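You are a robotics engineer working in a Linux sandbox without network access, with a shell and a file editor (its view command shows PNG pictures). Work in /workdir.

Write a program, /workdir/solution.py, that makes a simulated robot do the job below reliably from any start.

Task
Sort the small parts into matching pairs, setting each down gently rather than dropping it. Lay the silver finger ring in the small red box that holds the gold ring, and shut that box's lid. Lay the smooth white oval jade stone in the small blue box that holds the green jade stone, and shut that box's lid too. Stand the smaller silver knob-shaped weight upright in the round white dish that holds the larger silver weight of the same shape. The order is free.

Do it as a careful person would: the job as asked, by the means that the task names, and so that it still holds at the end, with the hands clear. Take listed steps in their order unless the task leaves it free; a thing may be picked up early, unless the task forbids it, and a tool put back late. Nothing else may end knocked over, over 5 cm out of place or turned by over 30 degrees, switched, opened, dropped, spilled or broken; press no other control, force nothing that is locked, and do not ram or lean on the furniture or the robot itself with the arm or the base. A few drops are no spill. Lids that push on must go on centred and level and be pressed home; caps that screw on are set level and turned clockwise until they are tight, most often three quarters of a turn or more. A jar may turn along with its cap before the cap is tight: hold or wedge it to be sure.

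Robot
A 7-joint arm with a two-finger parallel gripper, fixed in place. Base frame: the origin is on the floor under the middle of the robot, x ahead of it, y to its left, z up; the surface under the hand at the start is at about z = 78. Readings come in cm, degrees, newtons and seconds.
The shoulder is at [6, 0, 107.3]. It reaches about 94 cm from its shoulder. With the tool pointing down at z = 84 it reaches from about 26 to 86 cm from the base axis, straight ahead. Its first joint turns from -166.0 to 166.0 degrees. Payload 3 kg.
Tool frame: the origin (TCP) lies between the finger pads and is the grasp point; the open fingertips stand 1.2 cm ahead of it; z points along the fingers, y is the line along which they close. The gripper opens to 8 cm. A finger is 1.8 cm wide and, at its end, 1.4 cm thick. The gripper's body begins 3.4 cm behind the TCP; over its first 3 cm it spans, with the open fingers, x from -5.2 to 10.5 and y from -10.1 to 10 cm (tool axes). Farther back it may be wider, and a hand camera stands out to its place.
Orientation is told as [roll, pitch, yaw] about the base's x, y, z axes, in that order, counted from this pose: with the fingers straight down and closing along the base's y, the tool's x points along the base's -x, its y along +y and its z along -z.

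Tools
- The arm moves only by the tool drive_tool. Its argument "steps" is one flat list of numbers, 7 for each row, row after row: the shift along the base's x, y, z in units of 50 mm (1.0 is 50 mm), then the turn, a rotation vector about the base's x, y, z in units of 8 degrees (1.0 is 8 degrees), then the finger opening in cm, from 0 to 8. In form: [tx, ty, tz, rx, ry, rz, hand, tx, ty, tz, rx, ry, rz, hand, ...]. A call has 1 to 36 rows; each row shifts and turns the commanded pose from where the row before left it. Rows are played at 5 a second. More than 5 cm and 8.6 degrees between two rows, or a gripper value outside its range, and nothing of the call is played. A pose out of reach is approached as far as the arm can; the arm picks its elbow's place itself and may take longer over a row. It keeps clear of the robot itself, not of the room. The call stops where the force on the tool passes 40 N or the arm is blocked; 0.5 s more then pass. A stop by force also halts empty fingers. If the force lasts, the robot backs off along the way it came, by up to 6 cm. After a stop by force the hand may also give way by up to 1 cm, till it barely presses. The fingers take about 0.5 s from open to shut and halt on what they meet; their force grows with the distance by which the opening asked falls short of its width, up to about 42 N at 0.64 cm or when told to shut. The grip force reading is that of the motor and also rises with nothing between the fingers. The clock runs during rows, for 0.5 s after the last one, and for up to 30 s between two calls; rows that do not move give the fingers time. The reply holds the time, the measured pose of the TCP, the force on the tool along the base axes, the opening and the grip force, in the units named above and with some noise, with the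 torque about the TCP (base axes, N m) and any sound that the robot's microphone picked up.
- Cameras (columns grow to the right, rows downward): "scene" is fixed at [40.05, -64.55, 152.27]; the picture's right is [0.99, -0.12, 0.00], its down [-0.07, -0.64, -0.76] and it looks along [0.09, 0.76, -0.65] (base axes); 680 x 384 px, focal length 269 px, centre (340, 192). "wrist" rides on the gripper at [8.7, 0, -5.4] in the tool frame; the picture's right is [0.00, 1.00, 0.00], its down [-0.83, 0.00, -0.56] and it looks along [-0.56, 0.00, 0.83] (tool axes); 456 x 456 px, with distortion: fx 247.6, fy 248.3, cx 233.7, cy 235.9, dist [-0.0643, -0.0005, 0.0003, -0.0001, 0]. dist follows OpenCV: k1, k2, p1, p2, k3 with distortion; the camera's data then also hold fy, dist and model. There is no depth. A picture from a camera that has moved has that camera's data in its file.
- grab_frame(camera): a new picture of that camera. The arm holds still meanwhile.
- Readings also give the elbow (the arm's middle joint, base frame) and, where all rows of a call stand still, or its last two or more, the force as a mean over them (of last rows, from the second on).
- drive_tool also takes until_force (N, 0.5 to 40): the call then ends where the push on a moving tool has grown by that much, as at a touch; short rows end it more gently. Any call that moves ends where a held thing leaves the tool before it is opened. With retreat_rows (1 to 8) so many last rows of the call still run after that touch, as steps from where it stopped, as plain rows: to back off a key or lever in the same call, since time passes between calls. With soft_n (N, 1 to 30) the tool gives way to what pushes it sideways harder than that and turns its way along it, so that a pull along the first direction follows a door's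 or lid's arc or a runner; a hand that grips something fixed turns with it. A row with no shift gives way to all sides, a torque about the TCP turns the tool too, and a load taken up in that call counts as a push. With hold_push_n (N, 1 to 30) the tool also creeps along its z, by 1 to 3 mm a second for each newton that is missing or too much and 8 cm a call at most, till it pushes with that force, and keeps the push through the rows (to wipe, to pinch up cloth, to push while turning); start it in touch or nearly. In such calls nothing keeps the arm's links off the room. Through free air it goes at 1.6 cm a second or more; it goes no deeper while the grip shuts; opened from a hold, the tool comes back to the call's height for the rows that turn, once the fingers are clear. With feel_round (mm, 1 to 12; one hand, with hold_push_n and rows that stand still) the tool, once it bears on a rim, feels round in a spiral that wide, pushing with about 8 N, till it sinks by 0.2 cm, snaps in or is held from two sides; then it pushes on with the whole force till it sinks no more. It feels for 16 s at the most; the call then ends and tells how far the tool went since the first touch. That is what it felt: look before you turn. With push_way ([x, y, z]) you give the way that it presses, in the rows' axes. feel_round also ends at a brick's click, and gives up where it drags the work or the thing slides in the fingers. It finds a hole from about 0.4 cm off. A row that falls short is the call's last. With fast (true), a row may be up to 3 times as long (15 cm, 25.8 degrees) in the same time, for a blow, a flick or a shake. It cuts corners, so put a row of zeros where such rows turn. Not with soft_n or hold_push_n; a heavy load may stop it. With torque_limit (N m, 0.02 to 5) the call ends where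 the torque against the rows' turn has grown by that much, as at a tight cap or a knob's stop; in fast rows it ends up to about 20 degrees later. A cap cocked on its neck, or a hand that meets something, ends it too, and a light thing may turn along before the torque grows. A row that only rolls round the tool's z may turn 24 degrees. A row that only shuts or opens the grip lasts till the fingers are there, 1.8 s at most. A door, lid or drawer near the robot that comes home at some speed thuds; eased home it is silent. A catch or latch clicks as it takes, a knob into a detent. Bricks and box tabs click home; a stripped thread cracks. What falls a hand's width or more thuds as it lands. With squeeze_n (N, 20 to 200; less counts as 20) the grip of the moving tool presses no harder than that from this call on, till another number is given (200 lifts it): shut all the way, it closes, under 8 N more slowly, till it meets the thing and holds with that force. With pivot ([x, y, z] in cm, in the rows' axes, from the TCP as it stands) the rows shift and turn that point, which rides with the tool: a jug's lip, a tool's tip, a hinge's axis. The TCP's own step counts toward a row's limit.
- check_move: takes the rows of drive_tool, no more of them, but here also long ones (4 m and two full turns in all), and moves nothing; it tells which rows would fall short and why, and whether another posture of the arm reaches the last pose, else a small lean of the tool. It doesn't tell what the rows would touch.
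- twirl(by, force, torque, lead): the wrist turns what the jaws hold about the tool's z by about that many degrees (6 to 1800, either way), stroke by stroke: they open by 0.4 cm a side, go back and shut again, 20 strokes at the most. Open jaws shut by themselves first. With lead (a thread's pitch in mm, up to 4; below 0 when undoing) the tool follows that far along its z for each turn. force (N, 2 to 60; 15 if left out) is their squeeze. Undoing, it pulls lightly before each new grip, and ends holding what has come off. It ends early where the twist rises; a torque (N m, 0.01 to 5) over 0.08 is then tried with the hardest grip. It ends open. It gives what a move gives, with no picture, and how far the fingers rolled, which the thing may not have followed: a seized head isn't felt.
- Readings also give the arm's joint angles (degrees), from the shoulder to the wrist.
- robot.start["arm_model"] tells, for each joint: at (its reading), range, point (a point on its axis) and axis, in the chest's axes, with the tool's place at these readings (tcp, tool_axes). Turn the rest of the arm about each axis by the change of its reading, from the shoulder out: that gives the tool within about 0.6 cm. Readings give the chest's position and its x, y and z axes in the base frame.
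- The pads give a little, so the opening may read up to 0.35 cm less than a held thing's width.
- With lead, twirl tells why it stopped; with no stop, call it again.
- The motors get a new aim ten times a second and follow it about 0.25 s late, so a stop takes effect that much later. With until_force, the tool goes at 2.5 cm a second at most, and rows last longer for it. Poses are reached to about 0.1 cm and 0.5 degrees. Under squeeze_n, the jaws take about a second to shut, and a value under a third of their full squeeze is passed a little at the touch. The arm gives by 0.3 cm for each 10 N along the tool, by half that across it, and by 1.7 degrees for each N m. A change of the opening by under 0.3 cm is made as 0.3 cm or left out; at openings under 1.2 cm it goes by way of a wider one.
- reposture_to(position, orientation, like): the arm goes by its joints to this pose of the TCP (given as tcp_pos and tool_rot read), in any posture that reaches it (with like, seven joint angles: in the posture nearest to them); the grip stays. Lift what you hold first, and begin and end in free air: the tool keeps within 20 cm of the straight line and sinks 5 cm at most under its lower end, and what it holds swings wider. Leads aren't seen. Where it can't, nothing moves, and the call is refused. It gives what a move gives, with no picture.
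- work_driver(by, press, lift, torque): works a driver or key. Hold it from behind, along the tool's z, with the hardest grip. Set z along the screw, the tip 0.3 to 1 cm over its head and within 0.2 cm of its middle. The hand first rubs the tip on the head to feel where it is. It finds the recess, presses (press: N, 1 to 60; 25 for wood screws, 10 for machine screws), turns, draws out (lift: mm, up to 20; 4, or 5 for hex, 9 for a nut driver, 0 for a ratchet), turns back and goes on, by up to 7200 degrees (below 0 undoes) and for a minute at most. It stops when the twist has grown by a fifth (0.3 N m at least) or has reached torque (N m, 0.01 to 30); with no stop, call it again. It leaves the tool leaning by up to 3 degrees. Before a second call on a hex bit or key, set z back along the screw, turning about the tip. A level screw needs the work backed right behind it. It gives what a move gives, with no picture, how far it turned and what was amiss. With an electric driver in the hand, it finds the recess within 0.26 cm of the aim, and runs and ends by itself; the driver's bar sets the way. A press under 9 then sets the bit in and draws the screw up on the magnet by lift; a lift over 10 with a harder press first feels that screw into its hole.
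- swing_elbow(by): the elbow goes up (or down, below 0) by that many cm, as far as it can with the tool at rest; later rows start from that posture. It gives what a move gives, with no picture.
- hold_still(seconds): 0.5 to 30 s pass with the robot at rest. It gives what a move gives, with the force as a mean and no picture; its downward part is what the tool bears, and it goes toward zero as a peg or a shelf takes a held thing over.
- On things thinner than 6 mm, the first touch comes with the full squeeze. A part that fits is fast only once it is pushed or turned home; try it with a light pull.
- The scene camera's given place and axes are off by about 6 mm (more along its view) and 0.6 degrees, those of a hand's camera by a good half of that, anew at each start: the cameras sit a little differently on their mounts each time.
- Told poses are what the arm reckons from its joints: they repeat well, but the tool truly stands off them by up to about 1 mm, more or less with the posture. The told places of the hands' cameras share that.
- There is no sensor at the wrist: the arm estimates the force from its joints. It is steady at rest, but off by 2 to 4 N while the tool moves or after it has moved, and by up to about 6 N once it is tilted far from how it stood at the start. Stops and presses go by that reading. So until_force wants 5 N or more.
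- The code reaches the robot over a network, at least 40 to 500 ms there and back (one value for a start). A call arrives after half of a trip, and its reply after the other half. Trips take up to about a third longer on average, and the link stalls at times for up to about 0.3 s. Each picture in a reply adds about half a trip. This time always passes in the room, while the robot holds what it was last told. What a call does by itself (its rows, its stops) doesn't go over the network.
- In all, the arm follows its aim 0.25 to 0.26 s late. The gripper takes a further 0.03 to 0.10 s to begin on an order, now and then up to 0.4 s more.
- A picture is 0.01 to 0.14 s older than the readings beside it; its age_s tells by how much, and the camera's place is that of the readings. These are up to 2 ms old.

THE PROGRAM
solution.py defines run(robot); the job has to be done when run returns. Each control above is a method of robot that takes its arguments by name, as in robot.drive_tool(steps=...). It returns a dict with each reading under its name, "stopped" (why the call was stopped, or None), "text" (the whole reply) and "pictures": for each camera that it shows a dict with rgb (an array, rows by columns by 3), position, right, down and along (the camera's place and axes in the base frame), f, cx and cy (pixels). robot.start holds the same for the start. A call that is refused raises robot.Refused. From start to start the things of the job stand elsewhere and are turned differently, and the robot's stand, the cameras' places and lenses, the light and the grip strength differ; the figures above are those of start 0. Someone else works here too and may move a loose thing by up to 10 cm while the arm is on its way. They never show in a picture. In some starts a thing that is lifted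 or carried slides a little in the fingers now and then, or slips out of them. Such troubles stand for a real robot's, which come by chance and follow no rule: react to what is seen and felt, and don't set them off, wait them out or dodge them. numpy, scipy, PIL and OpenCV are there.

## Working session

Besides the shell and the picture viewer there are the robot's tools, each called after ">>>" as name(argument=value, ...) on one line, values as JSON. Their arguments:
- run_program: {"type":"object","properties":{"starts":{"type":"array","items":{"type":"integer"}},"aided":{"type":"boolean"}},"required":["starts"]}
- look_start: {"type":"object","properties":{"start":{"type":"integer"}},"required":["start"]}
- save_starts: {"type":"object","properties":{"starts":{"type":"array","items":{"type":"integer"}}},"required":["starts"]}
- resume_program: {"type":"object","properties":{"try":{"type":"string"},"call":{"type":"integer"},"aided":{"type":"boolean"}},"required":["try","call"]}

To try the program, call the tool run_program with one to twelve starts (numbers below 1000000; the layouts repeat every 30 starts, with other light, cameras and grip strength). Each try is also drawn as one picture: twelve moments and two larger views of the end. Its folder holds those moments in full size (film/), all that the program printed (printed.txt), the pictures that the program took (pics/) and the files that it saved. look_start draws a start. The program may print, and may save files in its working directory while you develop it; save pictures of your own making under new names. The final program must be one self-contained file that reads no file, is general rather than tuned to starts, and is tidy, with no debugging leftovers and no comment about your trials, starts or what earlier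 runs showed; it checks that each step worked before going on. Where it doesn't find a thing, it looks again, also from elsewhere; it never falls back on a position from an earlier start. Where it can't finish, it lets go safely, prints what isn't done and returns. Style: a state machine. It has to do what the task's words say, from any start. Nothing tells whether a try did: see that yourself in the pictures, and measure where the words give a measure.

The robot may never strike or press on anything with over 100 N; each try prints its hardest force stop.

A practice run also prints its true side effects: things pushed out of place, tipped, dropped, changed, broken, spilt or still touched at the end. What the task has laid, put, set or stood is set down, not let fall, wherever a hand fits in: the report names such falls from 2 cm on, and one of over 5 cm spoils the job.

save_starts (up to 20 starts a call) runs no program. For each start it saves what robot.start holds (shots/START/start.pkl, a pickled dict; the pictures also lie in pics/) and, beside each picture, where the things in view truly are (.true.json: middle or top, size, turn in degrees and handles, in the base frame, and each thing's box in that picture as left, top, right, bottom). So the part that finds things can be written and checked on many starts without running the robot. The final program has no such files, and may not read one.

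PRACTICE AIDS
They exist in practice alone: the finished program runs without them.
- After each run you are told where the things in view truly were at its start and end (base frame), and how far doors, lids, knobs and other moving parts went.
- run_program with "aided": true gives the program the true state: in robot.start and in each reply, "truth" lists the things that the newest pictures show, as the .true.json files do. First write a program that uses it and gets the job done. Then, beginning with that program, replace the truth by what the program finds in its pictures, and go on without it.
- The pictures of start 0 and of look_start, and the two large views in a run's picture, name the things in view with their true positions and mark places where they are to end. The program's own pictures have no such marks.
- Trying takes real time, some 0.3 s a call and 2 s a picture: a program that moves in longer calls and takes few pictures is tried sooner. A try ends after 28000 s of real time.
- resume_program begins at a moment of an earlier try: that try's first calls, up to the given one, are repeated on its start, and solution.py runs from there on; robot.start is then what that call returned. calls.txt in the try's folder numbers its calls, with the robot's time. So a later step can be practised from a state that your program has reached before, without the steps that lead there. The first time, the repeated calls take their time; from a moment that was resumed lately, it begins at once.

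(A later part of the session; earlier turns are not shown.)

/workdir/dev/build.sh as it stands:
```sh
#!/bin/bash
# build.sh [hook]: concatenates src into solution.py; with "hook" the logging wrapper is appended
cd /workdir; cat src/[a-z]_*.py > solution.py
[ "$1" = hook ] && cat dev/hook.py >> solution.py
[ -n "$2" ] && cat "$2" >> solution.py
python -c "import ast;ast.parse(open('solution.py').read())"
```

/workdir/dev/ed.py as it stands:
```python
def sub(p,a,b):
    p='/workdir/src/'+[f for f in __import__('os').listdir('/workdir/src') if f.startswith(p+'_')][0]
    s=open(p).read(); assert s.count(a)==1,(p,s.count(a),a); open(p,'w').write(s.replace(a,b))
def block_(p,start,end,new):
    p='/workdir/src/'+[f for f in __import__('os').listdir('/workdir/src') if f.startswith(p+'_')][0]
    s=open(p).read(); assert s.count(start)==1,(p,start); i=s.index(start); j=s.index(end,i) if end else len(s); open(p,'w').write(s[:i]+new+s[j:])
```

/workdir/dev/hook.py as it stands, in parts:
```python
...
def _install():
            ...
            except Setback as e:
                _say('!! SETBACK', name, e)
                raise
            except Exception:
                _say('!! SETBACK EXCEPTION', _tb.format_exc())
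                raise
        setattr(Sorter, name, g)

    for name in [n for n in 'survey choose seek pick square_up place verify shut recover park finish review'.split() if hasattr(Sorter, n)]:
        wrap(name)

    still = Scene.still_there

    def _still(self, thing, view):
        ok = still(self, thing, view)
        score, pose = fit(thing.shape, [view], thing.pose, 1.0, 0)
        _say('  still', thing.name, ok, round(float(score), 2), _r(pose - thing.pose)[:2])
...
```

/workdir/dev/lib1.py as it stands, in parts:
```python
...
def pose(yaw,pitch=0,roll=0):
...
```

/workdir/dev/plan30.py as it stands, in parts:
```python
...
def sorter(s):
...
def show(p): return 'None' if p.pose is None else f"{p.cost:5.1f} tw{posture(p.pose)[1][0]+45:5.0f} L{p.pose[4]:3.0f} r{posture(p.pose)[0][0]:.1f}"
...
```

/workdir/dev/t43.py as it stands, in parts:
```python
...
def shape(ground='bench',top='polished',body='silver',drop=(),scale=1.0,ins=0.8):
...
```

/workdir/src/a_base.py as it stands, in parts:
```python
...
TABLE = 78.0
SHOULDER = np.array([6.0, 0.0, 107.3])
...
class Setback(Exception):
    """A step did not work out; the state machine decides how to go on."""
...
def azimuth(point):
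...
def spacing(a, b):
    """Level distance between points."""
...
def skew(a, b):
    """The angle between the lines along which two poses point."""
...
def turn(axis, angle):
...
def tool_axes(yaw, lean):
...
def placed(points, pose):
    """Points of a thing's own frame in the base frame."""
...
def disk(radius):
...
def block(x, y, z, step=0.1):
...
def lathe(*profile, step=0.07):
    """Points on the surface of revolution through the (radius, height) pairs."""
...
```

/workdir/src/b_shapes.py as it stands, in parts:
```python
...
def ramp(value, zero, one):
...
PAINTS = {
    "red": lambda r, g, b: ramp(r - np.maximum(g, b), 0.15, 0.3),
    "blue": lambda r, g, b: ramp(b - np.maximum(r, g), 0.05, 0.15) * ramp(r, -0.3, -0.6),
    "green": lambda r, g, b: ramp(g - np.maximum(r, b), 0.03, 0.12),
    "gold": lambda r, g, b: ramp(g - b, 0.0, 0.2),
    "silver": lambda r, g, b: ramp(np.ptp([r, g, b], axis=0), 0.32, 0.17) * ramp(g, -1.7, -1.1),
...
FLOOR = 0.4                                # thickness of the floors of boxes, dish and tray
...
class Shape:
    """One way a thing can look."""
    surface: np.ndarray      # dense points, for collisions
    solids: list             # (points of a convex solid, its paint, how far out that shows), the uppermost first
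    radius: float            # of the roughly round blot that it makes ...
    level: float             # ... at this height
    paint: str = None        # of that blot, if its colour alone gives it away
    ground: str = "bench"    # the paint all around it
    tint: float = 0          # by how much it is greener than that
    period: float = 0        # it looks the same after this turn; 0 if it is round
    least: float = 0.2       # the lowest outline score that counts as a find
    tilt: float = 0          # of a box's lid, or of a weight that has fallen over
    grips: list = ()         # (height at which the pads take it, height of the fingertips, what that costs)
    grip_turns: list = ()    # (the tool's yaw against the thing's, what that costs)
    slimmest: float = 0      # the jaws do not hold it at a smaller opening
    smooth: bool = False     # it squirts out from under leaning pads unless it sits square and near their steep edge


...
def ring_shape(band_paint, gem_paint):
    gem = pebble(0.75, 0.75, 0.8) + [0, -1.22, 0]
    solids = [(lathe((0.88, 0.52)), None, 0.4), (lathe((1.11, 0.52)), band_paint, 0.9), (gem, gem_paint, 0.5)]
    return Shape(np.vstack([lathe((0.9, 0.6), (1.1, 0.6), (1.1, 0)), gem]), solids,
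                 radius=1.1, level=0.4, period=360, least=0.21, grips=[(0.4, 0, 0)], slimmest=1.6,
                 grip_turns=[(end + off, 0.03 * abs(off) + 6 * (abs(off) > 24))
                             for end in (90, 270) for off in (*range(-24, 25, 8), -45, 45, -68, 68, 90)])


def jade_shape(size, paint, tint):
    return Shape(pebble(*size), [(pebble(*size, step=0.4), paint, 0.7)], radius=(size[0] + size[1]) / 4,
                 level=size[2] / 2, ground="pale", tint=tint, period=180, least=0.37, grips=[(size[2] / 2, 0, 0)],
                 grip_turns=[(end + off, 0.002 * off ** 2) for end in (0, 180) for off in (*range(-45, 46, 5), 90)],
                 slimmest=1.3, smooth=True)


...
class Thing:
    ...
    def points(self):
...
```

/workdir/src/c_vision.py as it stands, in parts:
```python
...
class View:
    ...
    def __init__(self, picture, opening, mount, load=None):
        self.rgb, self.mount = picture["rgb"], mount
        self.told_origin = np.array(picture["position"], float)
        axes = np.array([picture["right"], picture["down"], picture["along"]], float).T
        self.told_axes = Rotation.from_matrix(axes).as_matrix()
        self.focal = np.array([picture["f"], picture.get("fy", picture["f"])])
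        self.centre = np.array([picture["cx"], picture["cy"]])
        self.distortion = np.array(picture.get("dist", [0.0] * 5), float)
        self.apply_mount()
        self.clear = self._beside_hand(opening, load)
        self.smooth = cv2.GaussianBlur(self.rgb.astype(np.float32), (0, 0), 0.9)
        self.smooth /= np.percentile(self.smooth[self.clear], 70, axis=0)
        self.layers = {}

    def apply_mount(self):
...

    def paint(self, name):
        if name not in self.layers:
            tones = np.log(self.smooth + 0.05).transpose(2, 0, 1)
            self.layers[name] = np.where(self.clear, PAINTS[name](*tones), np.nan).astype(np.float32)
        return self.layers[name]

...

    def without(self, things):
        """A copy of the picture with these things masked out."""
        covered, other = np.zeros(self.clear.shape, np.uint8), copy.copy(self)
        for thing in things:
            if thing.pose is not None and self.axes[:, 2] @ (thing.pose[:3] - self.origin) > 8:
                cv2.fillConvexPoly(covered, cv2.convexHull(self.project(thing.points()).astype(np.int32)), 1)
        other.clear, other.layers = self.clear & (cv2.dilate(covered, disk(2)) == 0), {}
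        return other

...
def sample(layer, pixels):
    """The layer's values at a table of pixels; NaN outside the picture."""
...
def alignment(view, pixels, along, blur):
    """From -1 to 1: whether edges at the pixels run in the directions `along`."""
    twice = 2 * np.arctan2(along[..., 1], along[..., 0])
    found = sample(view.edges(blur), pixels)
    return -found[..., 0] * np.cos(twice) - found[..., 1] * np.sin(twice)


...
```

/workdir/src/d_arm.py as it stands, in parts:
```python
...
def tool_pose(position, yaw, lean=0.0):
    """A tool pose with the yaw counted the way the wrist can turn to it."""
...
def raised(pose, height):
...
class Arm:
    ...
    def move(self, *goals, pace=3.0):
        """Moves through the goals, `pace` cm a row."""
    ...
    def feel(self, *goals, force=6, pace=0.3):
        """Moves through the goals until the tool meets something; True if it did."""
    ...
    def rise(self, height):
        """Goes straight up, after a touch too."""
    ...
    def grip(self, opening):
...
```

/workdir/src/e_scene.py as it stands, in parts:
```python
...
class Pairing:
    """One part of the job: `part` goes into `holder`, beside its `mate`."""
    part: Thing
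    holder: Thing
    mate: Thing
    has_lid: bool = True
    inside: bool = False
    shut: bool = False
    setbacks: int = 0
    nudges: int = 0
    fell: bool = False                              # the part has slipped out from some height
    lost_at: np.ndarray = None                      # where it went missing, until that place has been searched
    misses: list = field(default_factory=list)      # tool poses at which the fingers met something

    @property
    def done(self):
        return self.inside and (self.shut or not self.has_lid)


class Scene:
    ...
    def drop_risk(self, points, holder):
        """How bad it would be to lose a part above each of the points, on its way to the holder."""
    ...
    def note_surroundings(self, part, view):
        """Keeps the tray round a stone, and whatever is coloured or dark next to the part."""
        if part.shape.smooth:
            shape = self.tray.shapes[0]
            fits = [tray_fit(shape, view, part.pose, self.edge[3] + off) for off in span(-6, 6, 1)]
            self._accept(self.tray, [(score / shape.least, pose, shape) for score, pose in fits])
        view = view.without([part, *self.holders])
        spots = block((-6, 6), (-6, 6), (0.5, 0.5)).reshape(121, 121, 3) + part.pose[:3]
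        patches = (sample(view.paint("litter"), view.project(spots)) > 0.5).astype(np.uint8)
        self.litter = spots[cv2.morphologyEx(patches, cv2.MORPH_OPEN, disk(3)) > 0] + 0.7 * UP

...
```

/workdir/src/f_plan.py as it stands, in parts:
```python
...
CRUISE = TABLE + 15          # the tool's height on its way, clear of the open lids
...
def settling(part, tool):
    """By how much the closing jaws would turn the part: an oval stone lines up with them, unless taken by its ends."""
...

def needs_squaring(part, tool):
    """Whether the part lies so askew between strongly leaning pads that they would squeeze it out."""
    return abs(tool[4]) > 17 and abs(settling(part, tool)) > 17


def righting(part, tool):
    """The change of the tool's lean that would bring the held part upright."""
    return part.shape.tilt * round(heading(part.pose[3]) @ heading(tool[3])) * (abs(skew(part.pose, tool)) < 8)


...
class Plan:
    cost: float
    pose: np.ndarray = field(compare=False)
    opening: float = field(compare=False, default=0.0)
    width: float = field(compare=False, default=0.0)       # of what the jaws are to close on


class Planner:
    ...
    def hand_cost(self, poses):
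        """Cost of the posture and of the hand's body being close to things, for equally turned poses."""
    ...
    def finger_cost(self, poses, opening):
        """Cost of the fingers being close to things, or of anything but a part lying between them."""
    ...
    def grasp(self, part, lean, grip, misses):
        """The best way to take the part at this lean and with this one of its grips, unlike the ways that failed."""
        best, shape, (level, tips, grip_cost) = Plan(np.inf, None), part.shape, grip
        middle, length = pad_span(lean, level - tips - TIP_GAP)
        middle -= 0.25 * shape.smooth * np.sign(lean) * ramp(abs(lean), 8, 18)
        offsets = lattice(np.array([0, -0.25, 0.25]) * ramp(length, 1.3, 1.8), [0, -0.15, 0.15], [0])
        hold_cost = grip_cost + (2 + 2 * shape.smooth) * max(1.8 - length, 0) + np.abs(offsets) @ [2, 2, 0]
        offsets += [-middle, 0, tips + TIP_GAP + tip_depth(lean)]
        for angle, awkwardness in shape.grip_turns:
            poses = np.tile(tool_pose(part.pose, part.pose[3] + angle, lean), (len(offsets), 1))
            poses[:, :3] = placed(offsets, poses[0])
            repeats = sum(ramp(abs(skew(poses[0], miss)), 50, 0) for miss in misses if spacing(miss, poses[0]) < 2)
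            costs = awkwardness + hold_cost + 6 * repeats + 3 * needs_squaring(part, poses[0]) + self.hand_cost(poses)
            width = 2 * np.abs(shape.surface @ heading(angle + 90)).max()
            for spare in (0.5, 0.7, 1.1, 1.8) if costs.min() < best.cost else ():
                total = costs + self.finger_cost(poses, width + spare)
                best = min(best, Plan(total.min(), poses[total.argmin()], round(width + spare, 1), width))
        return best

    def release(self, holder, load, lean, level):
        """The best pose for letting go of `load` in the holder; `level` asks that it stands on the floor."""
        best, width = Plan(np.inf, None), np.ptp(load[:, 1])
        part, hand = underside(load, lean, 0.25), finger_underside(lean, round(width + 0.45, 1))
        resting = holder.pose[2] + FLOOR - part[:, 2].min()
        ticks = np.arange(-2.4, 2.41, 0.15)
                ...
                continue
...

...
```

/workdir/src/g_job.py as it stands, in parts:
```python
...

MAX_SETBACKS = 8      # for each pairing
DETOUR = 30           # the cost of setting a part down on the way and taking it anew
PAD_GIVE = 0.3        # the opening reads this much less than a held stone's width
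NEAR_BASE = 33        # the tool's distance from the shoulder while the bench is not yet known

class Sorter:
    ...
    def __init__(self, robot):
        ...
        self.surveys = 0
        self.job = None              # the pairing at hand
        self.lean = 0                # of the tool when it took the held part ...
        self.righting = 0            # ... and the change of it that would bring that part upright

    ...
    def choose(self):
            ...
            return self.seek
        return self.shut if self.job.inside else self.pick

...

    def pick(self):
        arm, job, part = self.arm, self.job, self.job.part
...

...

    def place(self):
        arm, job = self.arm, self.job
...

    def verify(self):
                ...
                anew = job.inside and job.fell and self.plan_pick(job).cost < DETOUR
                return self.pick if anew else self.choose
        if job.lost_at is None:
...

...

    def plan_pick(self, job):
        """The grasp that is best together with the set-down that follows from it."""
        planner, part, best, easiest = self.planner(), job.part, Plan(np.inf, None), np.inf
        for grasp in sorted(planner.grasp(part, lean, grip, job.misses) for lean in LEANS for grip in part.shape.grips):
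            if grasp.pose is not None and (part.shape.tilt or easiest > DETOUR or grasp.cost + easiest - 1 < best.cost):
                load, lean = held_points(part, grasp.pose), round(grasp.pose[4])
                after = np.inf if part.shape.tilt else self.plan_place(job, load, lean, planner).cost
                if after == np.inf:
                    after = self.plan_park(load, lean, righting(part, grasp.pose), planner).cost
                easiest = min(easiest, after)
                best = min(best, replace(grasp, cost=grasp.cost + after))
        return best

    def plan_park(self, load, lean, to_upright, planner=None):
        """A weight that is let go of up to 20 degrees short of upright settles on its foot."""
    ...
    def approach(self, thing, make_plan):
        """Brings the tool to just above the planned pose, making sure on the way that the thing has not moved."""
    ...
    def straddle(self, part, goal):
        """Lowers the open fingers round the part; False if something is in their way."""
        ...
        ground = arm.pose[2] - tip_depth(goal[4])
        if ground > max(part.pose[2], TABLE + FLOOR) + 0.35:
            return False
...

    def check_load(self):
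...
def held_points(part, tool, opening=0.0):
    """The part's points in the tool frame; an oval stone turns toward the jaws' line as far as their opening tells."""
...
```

>>> resume_program(try="038_start2134", call=116, aided=true)

```text
start 2134: the program ran to its end; ended at 671 s after 178 calls; force stops 0; side effects: none; picture: runs/044_start2134/film.png
truly, at the start (base frame, cm): ring middle [49.3, 53.3, 78.4], turned -63.0 degrees; stone box middle [8.6, 50.8, 79.3], turned -27.0 degrees; red box lid middle [11.1, 55.5, 84.5], turned to 105.0 degrees (shut 0.0, open 105.0); jade stone middle [25.4, 81.3, 78.9], turned 148.0 degrees; stone box middle [42.0, 59.0, 79.3], turned 0.0 degrees; blue box lid middle [42.0, 64.3, 84.5], turned to 105.0 degrees (shut 0.0, open 105.0); test weight middle [33.2, 67.5, 79.6], turned 154.0 degrees; gel dish top [60.0, 59.0, 78.4], turned 0.0 degrees; ring middle [7.4, 51.2, 78.8], turned -27.0 degrees; focus knob middle [-14.8, 68.5, 97.7], turned to -0.8 degrees (shut -90.0, open 180.0); microscope lamp switch middle [-7.8, 64.4, 81.5], turned to -12.0 degrees (shut -12.0, open 12.0); microscope head middle [-16.1, 75.2, 112.2], slid to -0.0 (shut -0.6, open 1.2); gem microscope middle [-13.7, 80.5, 91.1], turned 0.0 degrees
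truly, at the end (base frame, cm): stone box middle [8.6, 50.8, 79.3], turned -27.0 degrees; red box lid middle [11.1, 55.5, 84.5], turned to 105.0 degrees (shut 0.0, open 105.0); jade stone middle [25.4, 81.3, 78.9], turned 142.0 degrees; stone box middle [42.0, 59.0, 79.3], turned 0.0 degrees; blue box lid middle [42.0, 64.3, 84.5], turned to 105.0 degrees (shut 0.0, open 105.0); gel dish top [60.0, 59.0, 78.4], turned 0.0 degrees; citrine stone middle [30.7, 80.8, 79.0], turned -165.0 degrees; amethyst stone middle [31.5, 76.0, 79.1], turned 7.0 degrees; test ticket middle [17.0, 78.5, 78.0], turned 3.0 degrees; sorting tray middle [34.0, 78.5, 78.6], turned 0.0 degrees; quartz stone middle [37.4, 80.7, 79.0], turned -118.0 degrees; ruby stone middle [36.4, 75.6, 79.0], turned 54.0 degrees; reference mirror middle [50.0, 75.0, 79.0], turned 0.0 degrees; balance middle [37.0, 105.0, 81.4], turned 0.0 degrees; paper cup middle [0.7, 93.8, 81.5], turned 0.0 degrees; balance cover middle [37.0, 107.9, 88.5], turned to -0.0 degrees (shut 0.0, open 105.0)
truly, parts that move: red box lid turns from 0 (shut) to 105 (open) degrees: 105 at the start, 105 to 105 on the way, 105 at the end; blue box lid turns from 0 (shut) to 105 (open) degrees: 105 at the start, 105 to 105 on the way, 105 at the end; focus knob turns from -90 (shut) to 180 (open) degrees: -0.8 at the start, -0.8 to -0.8 on the way, -0.8 at the end; microscope lamp switch turns from -12 (shut) to 12 (open) degrees: -12 at the start, -12 to -12 on the way, -12 at the end; microscope head slides from -6 (shut) to 12 (open) mm: -0 at the start, -0 to -0 on the way, -0 at the end; balance cover turns from 0 (shut) to 105 (open) degrees: -0 at the start, -0 to -0 on the way, -0 at the end; tare button slides from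 0 (shut) to 2 (open) mm: -0 at the start, -0 to -0 on the way, -0 at the end
out yaw 90 l 15 beyond -0.2 side 0 True True tip 79.47 79.24 from [25.4, 81.3, 148.0] err [-0.3, 3.1] dyaw -10 / -45 tray 0.0 -0.1
out yaw 90 l 15 beyond 0 side 0 True True tip 79.50 79.48 from [25.5, 81.2, 143.0] err [0.1, 0.0] dyaw -28 / -40 tray 0.0 3.9
out yaw 90 l 15 beyond 0.2 side 0 True True tip 79.47 79.42 from [25.6, 81.3, 144.0] err [-0.2, 0.0] dyaw -41 / -41 tray 0.0 4.4
out yaw 90 l 15 beyond 0.4 side 0 True True tip 79.39 79.37 from [25.4, 81.3, 147.0] err [0.0, -0.2] dyaw -44 / -44 tray 0.0 2.8
out yaw 90 l 15 beyond 0.15 side 0.3 True True tip 79.50 79.48 from [25.5, 81.2, 144.0] err [-0.2, 0.0] dyaw -36 / -41 tray 0.0 4.5
out yaw 90 l 10 beyond -0.2 side 0 True True tip 79.41 79.30 from [25.4, 81.4, 147.0] err [0.3, 0.5] dyaw -13 / -44 tray 0.0 3.1
setback 90 10 the arm fell short of its goal
setback 90 10 the arm fell short of its goal
setback 90 10 the arm fell short of its goal
setback 120 15 the arm fell short of its goal
out yaw 60 l 15 beyond 0.15 side 0 True True tip 79.42 79.35 from [25.5, 81.4, 147.0] err [-0.2, -0.2] dyaw -34 / -44 tray 0.0 3.6
out yaw 90 l 25 beyond 0.15 side 0 True True tip 79.43 79.40 from [25.5, 81.3, 148.0] err [0.0, -0.1] dyaw -44 / -45 tray 0.0 2.8
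setback -75 -15 the arm fell short of its goal
```

```bash
cd /workdir && cp -r src dev/src_038 && cat > /tmp/e1.py <<'E'
exec(open('dev/ed.py').read())
# bounded caches
sub('c', """        self.smooth /= np.percentile(self.smooth[self.clear], 70, axis=0)
        self.layers = {}
""", """        self.smooth /= np.percentile(self.smooth[self.clear], 70, axis=0)
""")
block_('c', "    def paint(self, name):", "    def without(self, things):", '''    @functools.lru_cache(maxsize=64)
    def paint(self, name):
        tones = np.log(self.smooth + 0.05).transpose(2, 0, 1)
        return np.where(self.clear, PAINTS[name](*tones), np.nan).astype(np.float32)

    @functools.lru_cache(maxsize=32)
    def edges(self, blur):
        """Per pixel (cos, sin) of twice the gradient's angle, of length near 1 on the crest of an edge."""
        gx, gy = (cv2.Sobel(self.smooth, cv2.CV_32F, dx, 1 - dx) / 8 for dx in (1, 0))
        xx, yy, xy = (gx * gx).mean(2), (gy * gy).mean(2), (gx * gy).mean(2)
        slope = np.sqrt(xx + yy) + 1e-6
        crest = cv2.dilate(slope, np.ones((3, 3))) * cv2.dilate(slope, np.ones((13, 13)))
        faint = 0.02 * (self.smooth.mean(2) + 0.15)
        layer = np.dstack([xx - yy, 2 * xy]) / (slope * np.sqrt(crest + faint ** 2))[..., None]
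        if blur:
            layer = cv2.GaussianBlur(layer, (0, 0), blur) * np.float32(np.hypot(1, blur / 2))
        layer[~self.clear] = np.nan
        return layer

''')
sub('c', "other.clear, other.layers = self.clear & (cv2.dilate(covered, disk(2)) == 0), {}", "other.clear = self.clear & (cv2.dilate(covered, disk(2)) == 0)")
sub('c', "found = sample(view.edges(blur), pixels)", "found = sample(view.edges(round(blur)), pixels)")
# shapes
sub('b', """    smooth: bool = False """, """    slide_cost: float = np.inf      # of sliding it to a better place before it is taken
    smooth: bool = False """)
sub('b', "grips=[(0.4, 0, 0)], slimmest=1.6,", "grips=[(0.4, 0, 0)], slimmest=1.6, slide_cost=12,")
sub('b', "slimmest=1.3, smooth=True)", "slimmest=1.3, slide_cost=1, smooth=True)")
# scene
sub('e', "    nudges: int = 0\n", "    slides: int = 0\n")
sub('e', "block((-6, 6), (-6, 6), (0.5, 0.5)).reshape(121, 121, 3)", "block((-8, 8), (-8, 8), (0.5, 0.5)).reshape(161, 161, 3)")
# planner
block_('f', "def needs_squaring(part, tool):", "def righting(part, tool):", "")
sub('f', """            costs = awkwardness + hold_cost + 6 * repeats + 3 * needs_squaring(part, poses[0]) + self.hand_cost(poses)
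""", """            squirts = abs(lean) > 17 and abs(settling(part, poses[0])) > 17
            costs = awkwardness + hold_cost + 6 * (repeats + squirts) + self.hand_cost(poses)
""")
sub('f', """default=0.0)       # of what the jaws are to close on
""", """default=0.0)       # of what the jaws are to close on
    slide_to: np.ndarray = field(compare=False, default=None)       # where the tool ends if it only slides the part
""")
sub('f', """    def release(self, holder, load, lean, level):""", '''    def roomier(self, part):
        """The pose to which the part had best be slid: clear of its neighbours, in easy reach, end on to the arm."""
        around = np.vstack([self.scene.points(without=[part]), self.scene.litter])
        around = around[(spacing(around, part.pose) < 10) & (around[:, 2] > part.pose[2] + 0.3), :2]
        spots = placed(block((-4, 4), (-4, 4), (0, 0), 0.5), part.pose)
        room = np.minimum(cKDTree(around).query(np.linspace(part.pose[:3], spots, 12)[..., :2])[0], 3.5)
        costs = 0.15 * spacing(spots, part.pose) + 4 * ramp(spacing(spots, SHOULDER), 76, 86) - 3 * room[-1]
        costs += 2 * self.scene.drop_risk(spots, None)
        spot = spots[np.where(room.min(0) > min(room[0, 0], 1.6) - 0.1, costs, np.inf).argmin()]
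        spin = np.clip(skew([*spot, azimuth(spot)], part.pose), -45, 45) if part.shape.smooth else 0
        return np.array([*spot, part.pose[3] + spin])

    def slide(self, part, goal):
        """The best way to bring the part to the goal under the shut fingertips, which press just behind its top."""
        best, change = Plan(np.inf, None), goal - part.pose
        top = raised(part.pose, part.points()[:, 2].max())[:3] - 0.25 * change[:3] / max(spacing(goal, part.pose), 1)
        for yaw, lean in itertools.product(range(0, 360, 15), (0, 15, 25, -15, -25)):
            edge = [0.9 * np.sign(lean), 0, 1.2]
            first = tool_pose(top - tool_axes(yaw, lean) @ edge, yaw, lean)
            last = np.array([*top + change[:3] - tool_axes(yaw + change[3], lean) @ edge, first[3] + change[3], lean])
            ends = [pose[None] + [0, 0, 0.15, 0, 0] for pose in (first, last)]
            cost = max(self.hand_cost(poses)[0] + self.finger_cost(poses, 0)[0] for poses in ends)
            best = min(best, Plan(cost, first, slide_to=last))
        return best

    def release(self, holder, load, lean, level):''')
# job
sub('g', """MAX_SETBACKS = 8      # for each pairing
""", """MAX_SETBACKS = 8      # for each pairing
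MAX_SLIDES = 4
""")
sub('g', """        self.job = None              # the pairing at hand
""", """        self.job = None              # the pairing at hand
        self.plan = None             # for taking its part
""")
block_('g', "    def pick(self):", "    def place(self):", '''    def reach(self):
        self.plan = self.approach(self.job.part, lambda: self.plan_pick(self.job))
        return self.pick if self.plan.slide_to is None else self.slide

    def slide(self):
        """Presses lightly on the part and slides it to where the fingers fit round it."""
        arm, part, plan = self.arm, self.job.part, self.plan
        self.job.slides += 1
        arm.move(raised(plan.pose, plan.pose[2] + 1.5), pace=1.0)
        if not arm.feel(raised(plan.pose, plan.pose[2] - 0.8), pace=0.15) or arm.pose[2] > plan.pose[2] + 0.5:
            raise Setback(f"the fingertips did not land on the {part.name}")
        height = arm.pose[2] - SLIDE_PRESS
        arm.move(raised(plan.pose, height), raised(plan.slide_to, height), pace=0.4)
        arm.rise(CRUISE)
        arm.grip(8)
        part.pose = self.planner().roomier(part)
        return self.reach

    def pick(self):
        arm, job, part, plan = self.arm, self.job, self.job.part, self.plan
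        if not self.straddle(part, plan.pose):
            job.misses.append(plan.pose)
            raise Setback(f"the fingers met something beside the {part.name}")
        arm.grip(0)
        if not part.shape.slimmest < arm.width < plan.width + 0.2:
            arm.grip(plan.opening)
            job.misses.append(plan.pose)
            raise Setback(f"the jaws did not close on the {part.name} alone")
        job.inside, job.fell, job.lost_at = False, False, None
        self.lean, self.righting = round(plan.pose[4]), righting(part, plan.pose)
        arm.load, part.pose = held_points(part, arm.pose, arm.width), None
        arm.rise(CRUISE)
        self.check_load()
        return self.place

''')
sub('g', "return self.shut if self.job.inside else self.pick", "return self.shut if self.job.inside else self.reach")
sub('g', "return self.pick if anew else self.choose", "return self.reach if anew else self.choose")
sub('g', """NEAR_BASE = 33 """, """SLIDE_PRESS = 0.3     # the tool is aimed this far below its first touch, which makes a few newtons
NEAR_BASE = 33 """)
sub('g', '''    def plan_pick(self, job):
        """The grasp that''', '''    def plan_pick(self, job):
        """The best first step in taking the part: a grasp, or a slide that makes a much better one possible."""
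        part, here, direct = job.part, job.part.pose, self.plan_grasp(job)
        if job.slides >= MAX_SLIDES or direct.cost <= part.shape.slide_cost:
            return direct
        planner = self.planner()
        there = planner.roomier(part)
        slide, part.pose = planner.slide(part, there), there
        slide.cost += part.shape.slide_cost + self.plan_grasp(job).cost
        part.pose = here
        return min(direct, slide)

    def plan_grasp(self, job):
        """The grasp that''')
sub('g', "if ground > max(part.pose[2], TABLE + FLOOR) + 0.35:", "if ground > max(part.pose[2], TABLE + FLOOR) + 0.2:")
E
python /tmp/e1.py && sed -i 's/pick square_up place/reach slide pick place/' dev/hook.py && dev/build.sh && cat dev/mod.py | head -20 && cat > dev/slide30.py <<'E'
import sys; sys.path.insert(0,'dev')
from plan30 import *
import time
for s in [int(a) for a in sys.argv[1:]] or range(30):
    S,o=sorter(s); b=o['blue']
    lit=[(-11.3,21.8,1.05),(-10.5,16.9,1.2),(-5.6,16.6,1.2),(-4.6,21.7,.9)]
    S.scene.litter=np.vstack([placed(lathe((0,0),(r,0))+[u,v,1.6],b) for u,v,r in lit])
    out=[]
    for j in S.scene.pairings[:2]:
        for k in range(3):
            t=time.time(); d=S.plan_grasp(j); p=S.plan_pick(j); t=time.time()-t
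            if p.slide_to is None:
                out.append(f"{j.part.name[-4:]} grasp {show(p)} sk{skew(j.part.pose,p.pose):.0f} o{p.opening}" if p.pose is not None else 'NONE'); break
            g=S.planner().roomier(j.part); out.append(f"{j.part.name[-4:]} direct {d.cost:.1f} SLIDE {show(p)} by {np.round(((g-j.part.pose)[:3]@turn('z',b[3]))[:2],1)} {(g-j.part.pose)[3]:.0f} {t:.1f}s"); j.part.pose=g
        S.scene.litter=np.empty((0,3))
    print(s, np.round(o['jade'][:2]), ' | '.join(out), flush=True)
E
python dev/slide30.py 2>&1 | cut -c1-230
```

```text
import glob,os,pickle,time
_src=''.join(open(f).read() for f in sorted(glob.glob('/workdir/src/[a-z]_*.py')))
exec(compile(_src,'solution','exec'))
def truth_pose(T):
    o={}
    for t in T:
        n=t['name']
        if 'centre' not in t: continue
        c=np.array(t['centre'],float); y=t.get('yaw',0); f=t.get('foot_top_z',[0])[0]
        if n=='ring': o['ring' if c[2]<78.6 else 'gold']=np.array([*(c+0.25*heading(y+90))[:2],f,y])
        if n=='jade stone': o['jade' if t['size'][0]>3.1 else 'green']=np.array([*c[:2],f,y])
        if n=='test weight': o['weight' if t['size'][2]<3.5 else 'big']=np.array([*c[:2],f,0])
        if n=='desiccant dish': o['dish']=np.array([*c[:2],f,0])
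        if n=='stone box':
            for col in ('red','blue'):
                if any(l['name']==col+' box lid' and spacing(l['pivot'],c)<3.9 for l in T): o[col]=np.array([*c[:2],f,y])
    return o
0 [30. 81.] jade direct 28.4 SLIDE  11.7 tw  158 L-25 r69.8 by [ 0.5 -3.9] -45 7.1s | jade grasp   8.5 tw   19 L 10 r69.6 sk15 o3.1 | ring grasp   7.1 tw   44 L  0 r51.4 sk-90 o4.0
1 [20. 76.] jade direct 11.6 SLIDE   9.2 tw   26 L  0 r69.3 by [ 0.5 -2.1] -45 5.0s | jade grasp   8.2 tw   12 L 10 r64.0 sk15 o3.1 | ring grasp   9.8 tw   -3 L  0 r45.6 sk-82 o4.0
2 [25. 71.] jade direct 11.5 SLIDE  10.7 tw   30 L  0 r65.6 by [ 0.7 -1.6] -45 5.3s | jade grasp   9.6 tw   43 L  5 r62.7 sk-10 o3.1 | ring grasp  14.3 tw   51 L-10 r30.9 sk-90 o4.0
3 [ 76. -25.] jade direct 10.9 SLIDE   9.0 tw   50 L  0 r66.4 by [ 0.7 -1.6] -45 5.3s | jade grasp   7.9 tw   30 L 10 r62.0 sk10 o3.1 | ring grasp   8.6 tw  152 L 10 r51.5 sk82 o4.0
4 [25. 81.] jade direct 16.5 SLIDE  11.7 tw  131 L-25 r69.4 by [ 1.4 -4.4] -45 3.3s | jade grasp   9.1 tw   36 L  5 r69.7 sk-5 o3.7 | ring grasp  11.9 tw    0 L 15 r56.0 sk66 o4.0
5 [25. 76.] jade direct 10.2 SLIDE   8.9 tw   29 L  0 r70.4 by [ 1.1 -3. ] -45 4.4s | jade grasp   7.8 tw   29 L 10 r64.6 sk5 o3.7 | ring grasp   8.3 tw  -52 L  5 r33.1 sk-90 o4.0
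6 [30. 71.] jade direct 10.6 SLIDE   9.6 tw   94 L  0 r67.0 by [ 0.7 -1.6] -45 5.5s | jade grasp   8.4 tw   29 L 10 r62.6 sk10 o3.1 | ring grasp  10.2 tw   68 L 10 r37.1 sk-74 o4.0
7 [25. 76.] jade direct 16.9 SLIDE  12.6 tw  164 L  0 r70.4 by [ 1.1 -3. ] -45 3.7s | jade grasp  11.1 tw  188 L  5 r69.4 sk20 o3.2 | ring grasp   7.1 tw  -72 L  0 r43.1 sk-90 o4.0
8 [25. 81.] jade direct 14.8 SLIDE  10.0 tw  131 L-25 r69.4 by [ 1.4 -4.4] -45 4.0s | jade grasp   7.4 tw   39 L 10 r68.4 sk-5 o3.7 | ring grasp   7.8 tw  -62 L  5 r54.8 sk-90 o4.0
9 [30. 76.] jade direct 10.0 SLIDE   9.8 tw   42 L 15 r68.3 by [ 0.5 -3.9] -45 4.3s | jade grasp   7.9 tw   27 L 10 r65.1 sk10 o3.1 | ring grasp  11.9 tw   80 L-15 r55.0 sk74 o4.0
10 [25. 76.] jade direct 10.2 SLIDE   8.9 tw   29 L  0 r70.4 by [ 1.1 -3. ] -45 4.7s | jade grasp   7.8 tw   35 L 10 r64.7 sk0 o3.0 | ring grasp  15.4 tw   72 L  5 r64.0 sk66 o4.0
11 [25. 76.] jade grasp  17.8 tw   61 L  5 r69.1 sk15 o2.5 | ring grasp  24.7 tw   27 L-40 r46.4 sk-90 o4.0
12 [68. 40.] jade direct 10.8 SLIDE   9.1 tw   43 L  0 r65.5 by [ 0.7 -1.6] -45 6.3s | jade grasp   8.0 tw   21 L 10 r60.8 sk10 o3.1 | ring grasp  16.7 tw  -93 L 10 r50.3 sk-82 o4.0
13 [25. 76.] jade direct 12.1 SLIDE  11.0 tw  104 L  0 r70.4 by [ 1.1 -3. ] -45 5.5s | jade grasp   9.1 tw   44 L-10 r70.1 sk-20 o3.2 | ring grasp  12.4 tw   57 L  5 r48.3 sk-82 o4.0
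14 [ 71. -20.] jade direct 10.2 SLIDE   9.1 tw   47 L  0 r60.1 by [ 0.7 -1.6] -45 5.5s | jade grasp   8.1 tw   18 L-10 r62.1 sk10 o3.1 | ring grasp   9.8 tw  151 L 10 r49.2 sk-90 o4.0
15 [20. 81.] jade direct 12.5 SLIDE   9.3 tw   31 L 15 r70.4 by [ 1.4 -4.4] -45 4.0s | jade grasp   7.5 tw   35 L 10 r67.2 sk-5 o3.7 | ring grasp  12.7 tw   42 L 20 r50.9 sk-66 o4.0
16 [65. 36.] jade direct 10.4 SLIDE   9.1 tw   28 L  0 r60.7 by [ 0.7 -1.6] -45 6.8s | jade grasp   8.0 tw   24 L 10 r56.0 sk10 o3.1 | ring grasp   7.1 tw   28 L  0 r34.0 sk-90 o4.0
17 [20. 76.] jade direct 11.6 SLIDE   9.2 tw   26 L  0 r69.3 by [ 0.5 -2.1] -45 5.8s | jade grasp   8.1 tw   12 L 10 r64.0 sk15 o3.1 | NONE
18 [25. 76.] jade direct 24.8 SLIDE  18.6 tw  179 L  0 r70.4 by [ 1.1 -3. ] -45 2.9s | jade grasp  10.5 tw  193 L  5 r69.7 sk15 o3.1 | ring grasp   7.8 tw   -7 L 10 r35.4 sk-90 o4.0
19 [25. 76.] jade direct 11.6 SLIDE   8.8 tw   29 L  0 r70.4 by [ 1.1 -3. ] -45 4.6s | jade grasp   7.7 tw   35 L 10 r64.7 sk0 o3.0 | NONE
20 [72. 43.] jade direct 11.6 SLIDE   8.9 tw   12 L  0 r70.4 by [ 1.1 -3. ] -45 5.3s | jade grasp   7.8 tw   32 L 10 r64.6 sk0 o3.7 | ring grasp  17.8 tw  187 L 25 r58.1 sk-74 o4.0
21 [30. 81.] jade direct 28.4 SLIDE  10.6 tw  158 L-25 r69.8 by [ 0.5 -3.9] -45 3.8s | jade grasp   7.9 tw   24 L 10 r69.7 sk10 o3.1 | ring grasp   7.4 tw   -1 L  0 r56.0 sk-82 o4.0
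22 [20. 81.] jade direct 12.9 SLIDE  10.7 tw  174 L-15 r70.0 by [ 1.4 -4.4] -45 4.3s | jade grasp   8.4 tw   18 L 10 r66.8 sk10 o3.1 | ring grasp  31.9 tw   55 L-45 r64.5 sk0 o5.0
23 [30. 71.] jade direct 10.2 SLIDE   9.0 tw   49 L  0 r67.0 by [ 0.7 -1.6] -45 6.3s | jade grasp   7.9 tw   29 L 10 r62.6 sk10 o3.1 | ring grasp   9.9 tw   29 L-15 r59.2 sk-90 o4.0
24 [68. 32.] jade direct 10.4 SLIDE   9.1 tw   32 L  0 r61.9 by [ 0.7 -1.6] -45 6.5s | jade grasp   8.0 tw   29 L 10 r57.5 sk10 o3.1 | NONE
25 [20. 71.] jade direct 10.2 SLIDE   9.1 tw   41 L  0 r64.4 by [ 0.7 -1.6] -45 5.9s | jade grasp   8.0 tw   20 L 10 r59.7 sk10 o3.1 | ring grasp   8.4 tw   10 L 10 r31.5 sk90 o4.0
26 [25. 76.] jade direct 9.9 SLIDE   8.7 tw   29 L  0 r70.4 by [ 1.1 -3. ] -45 6.1s | jade grasp   7.6 tw   29 L  0 r67.6 sk0 o3.7 | ring grasp  14.7 tw  134 L  5 r62.6 sk-90 o4.0
27 [30. 76.] jade direct 11.4 SLIDE  10.8 tw  -16 L 15 r67.7 by [ 0.5 -3.9] -45 3.7s | jade grasp   8.8 tw   35 L  5 r66.7 sk-0 o3.0 | ring grasp  11.6 tw   39 L  0 r44.5 sk-90 o4.0
28 [30. 76.] jade direct 11.5 SLIDE   9.8 tw   42 L 15 r68.3 by [ 0.5 -3.9] -45 6.3s | jade grasp   7.9 tw   27 L 10 r65.1 sk10 o3.1 | ring grasp  17.9 tw   43 L 20 r59.2 sk74 o2.7
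29 [20. 71.] jade direct 10.9 SLIDE  10.0 tw  161 L  0 r64.4 by [ 0.7 -1.6] -45 5.0s | jade grasp   8.5 tw   13 L-10 r66.4 sk10 o3.1 | ring grasp  10.6 tw  -96 L  5 r42.3 sk66 o4.0
```

```bash
cd /workdir && cat > /tmp/e2.py <<'E'
exec(open('dev/ed.py').read())
sub('b', "0.002 * off ** 2", "0.004 * off ** 2")
sub('g', "part.pose = self.planner().roomier(part)", "part.pose = part.pose + (plan.slide_to - plan.pose)[:4]")
E
python /tmp/e2.py && dev/build.sh && sed -i '$d' dev/mem.py && python dev/mem.py runs/038_start2196 | grep -E "rss" | awk 'NR%3==0' | cut -c1-90; python dev/slide30.py 0 2 7 9 11 13 27 2>&1 | cut -c1-200; dev/build.sh hook
```

```text
edge                         rss    199 peak    199 cpu   1.5
red box[ 22.22  50.92  78.   -70.31] rss    288 peak    287 cpu   9.1
calib                        rss    313 peak    489 cpu  14.4
silver ring                  rss    355 peak    489 cpu  53.3
find 0 white jade False      rss    377 peak    489 cpu  61.1
find 2 white jade False      rss    377 peak    489 cpu  65.4
find 4 white jade False      rss    377 peak    489 cpu  67.8
0 [30. 81.] jade direct 30.2 SLIDE  12.0 tw  158 L-25 r69.8 by [ 0.5 -3.9] -45 7.7s | jade grasp   8.8 tw   40 L 15 r68.8 sk0 o3.0 | ring grasp   7.1 tw   44 L  0 r51.4 sk-90 o4.0
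2 [25. 71.] jade direct 12.1 SLIDE  10.9 tw   30 L  0 r65.6 by [ 0.7 -1.6] -45 6.8s | jade grasp   9.8 tw   43 L  5 r62.7 sk-10 o3.1 | ring grasp  14.3 tw   51 L-10 r30.9 sk-90 o4.0
7 [25. 76.] jade direct 18.2 SLIDE  13.4 tw  164 L  0 r70.4 by [ 1.1 -3. ] -45 4.0s | jade direct 11.9 SLIDE  11.6 tw  121 L  0 r67.5 by [0. 0.] -29 4.0s | jade grasp   9.9 tw    0 L  0 r67.6 sk0 o3.0
9 [30. 76.] jade direct 11.3 SLIDE  10.0 tw   42 L 15 r68.3 by [ 0.5 -3.9] -45 4.1s | jade grasp   8.1 tw   27 L 10 r65.1 sk10 o3.1 | ring grasp  11.9 tw   80 L-15 r55.0 sk74 o4.0
11 [25. 76.] jade grasp  18.2 tw   61 L  5 r69.1 sk15 o2.5 | ring grasp  24.7 tw   27 L-40 r46.4 sk-90 o4.0
13 [25. 76.] jade direct 13.3 SLIDE  12.3 tw  104 L  0 r70.4 by [ 1.1 -3. ] -45 5.9s | jade grasp  10.5 tw  197 L  5 r69.4 sk10 o3.1 | ring grasp  12.4 tw   57 L  5 r48.3 sk-82 o4.0
27 [30. 76.] jade direct 12.6 SLIDE  10.8 tw  -16 L 15 r67.7 by [ 0.5 -3.9] -45 3.9s | jade grasp   8.8 tw   35 L  5 r66.7 sk-0 o3.0 | ring grasp  11.6 tw   39 L  0 r44.5 sk-90 o4.0
```

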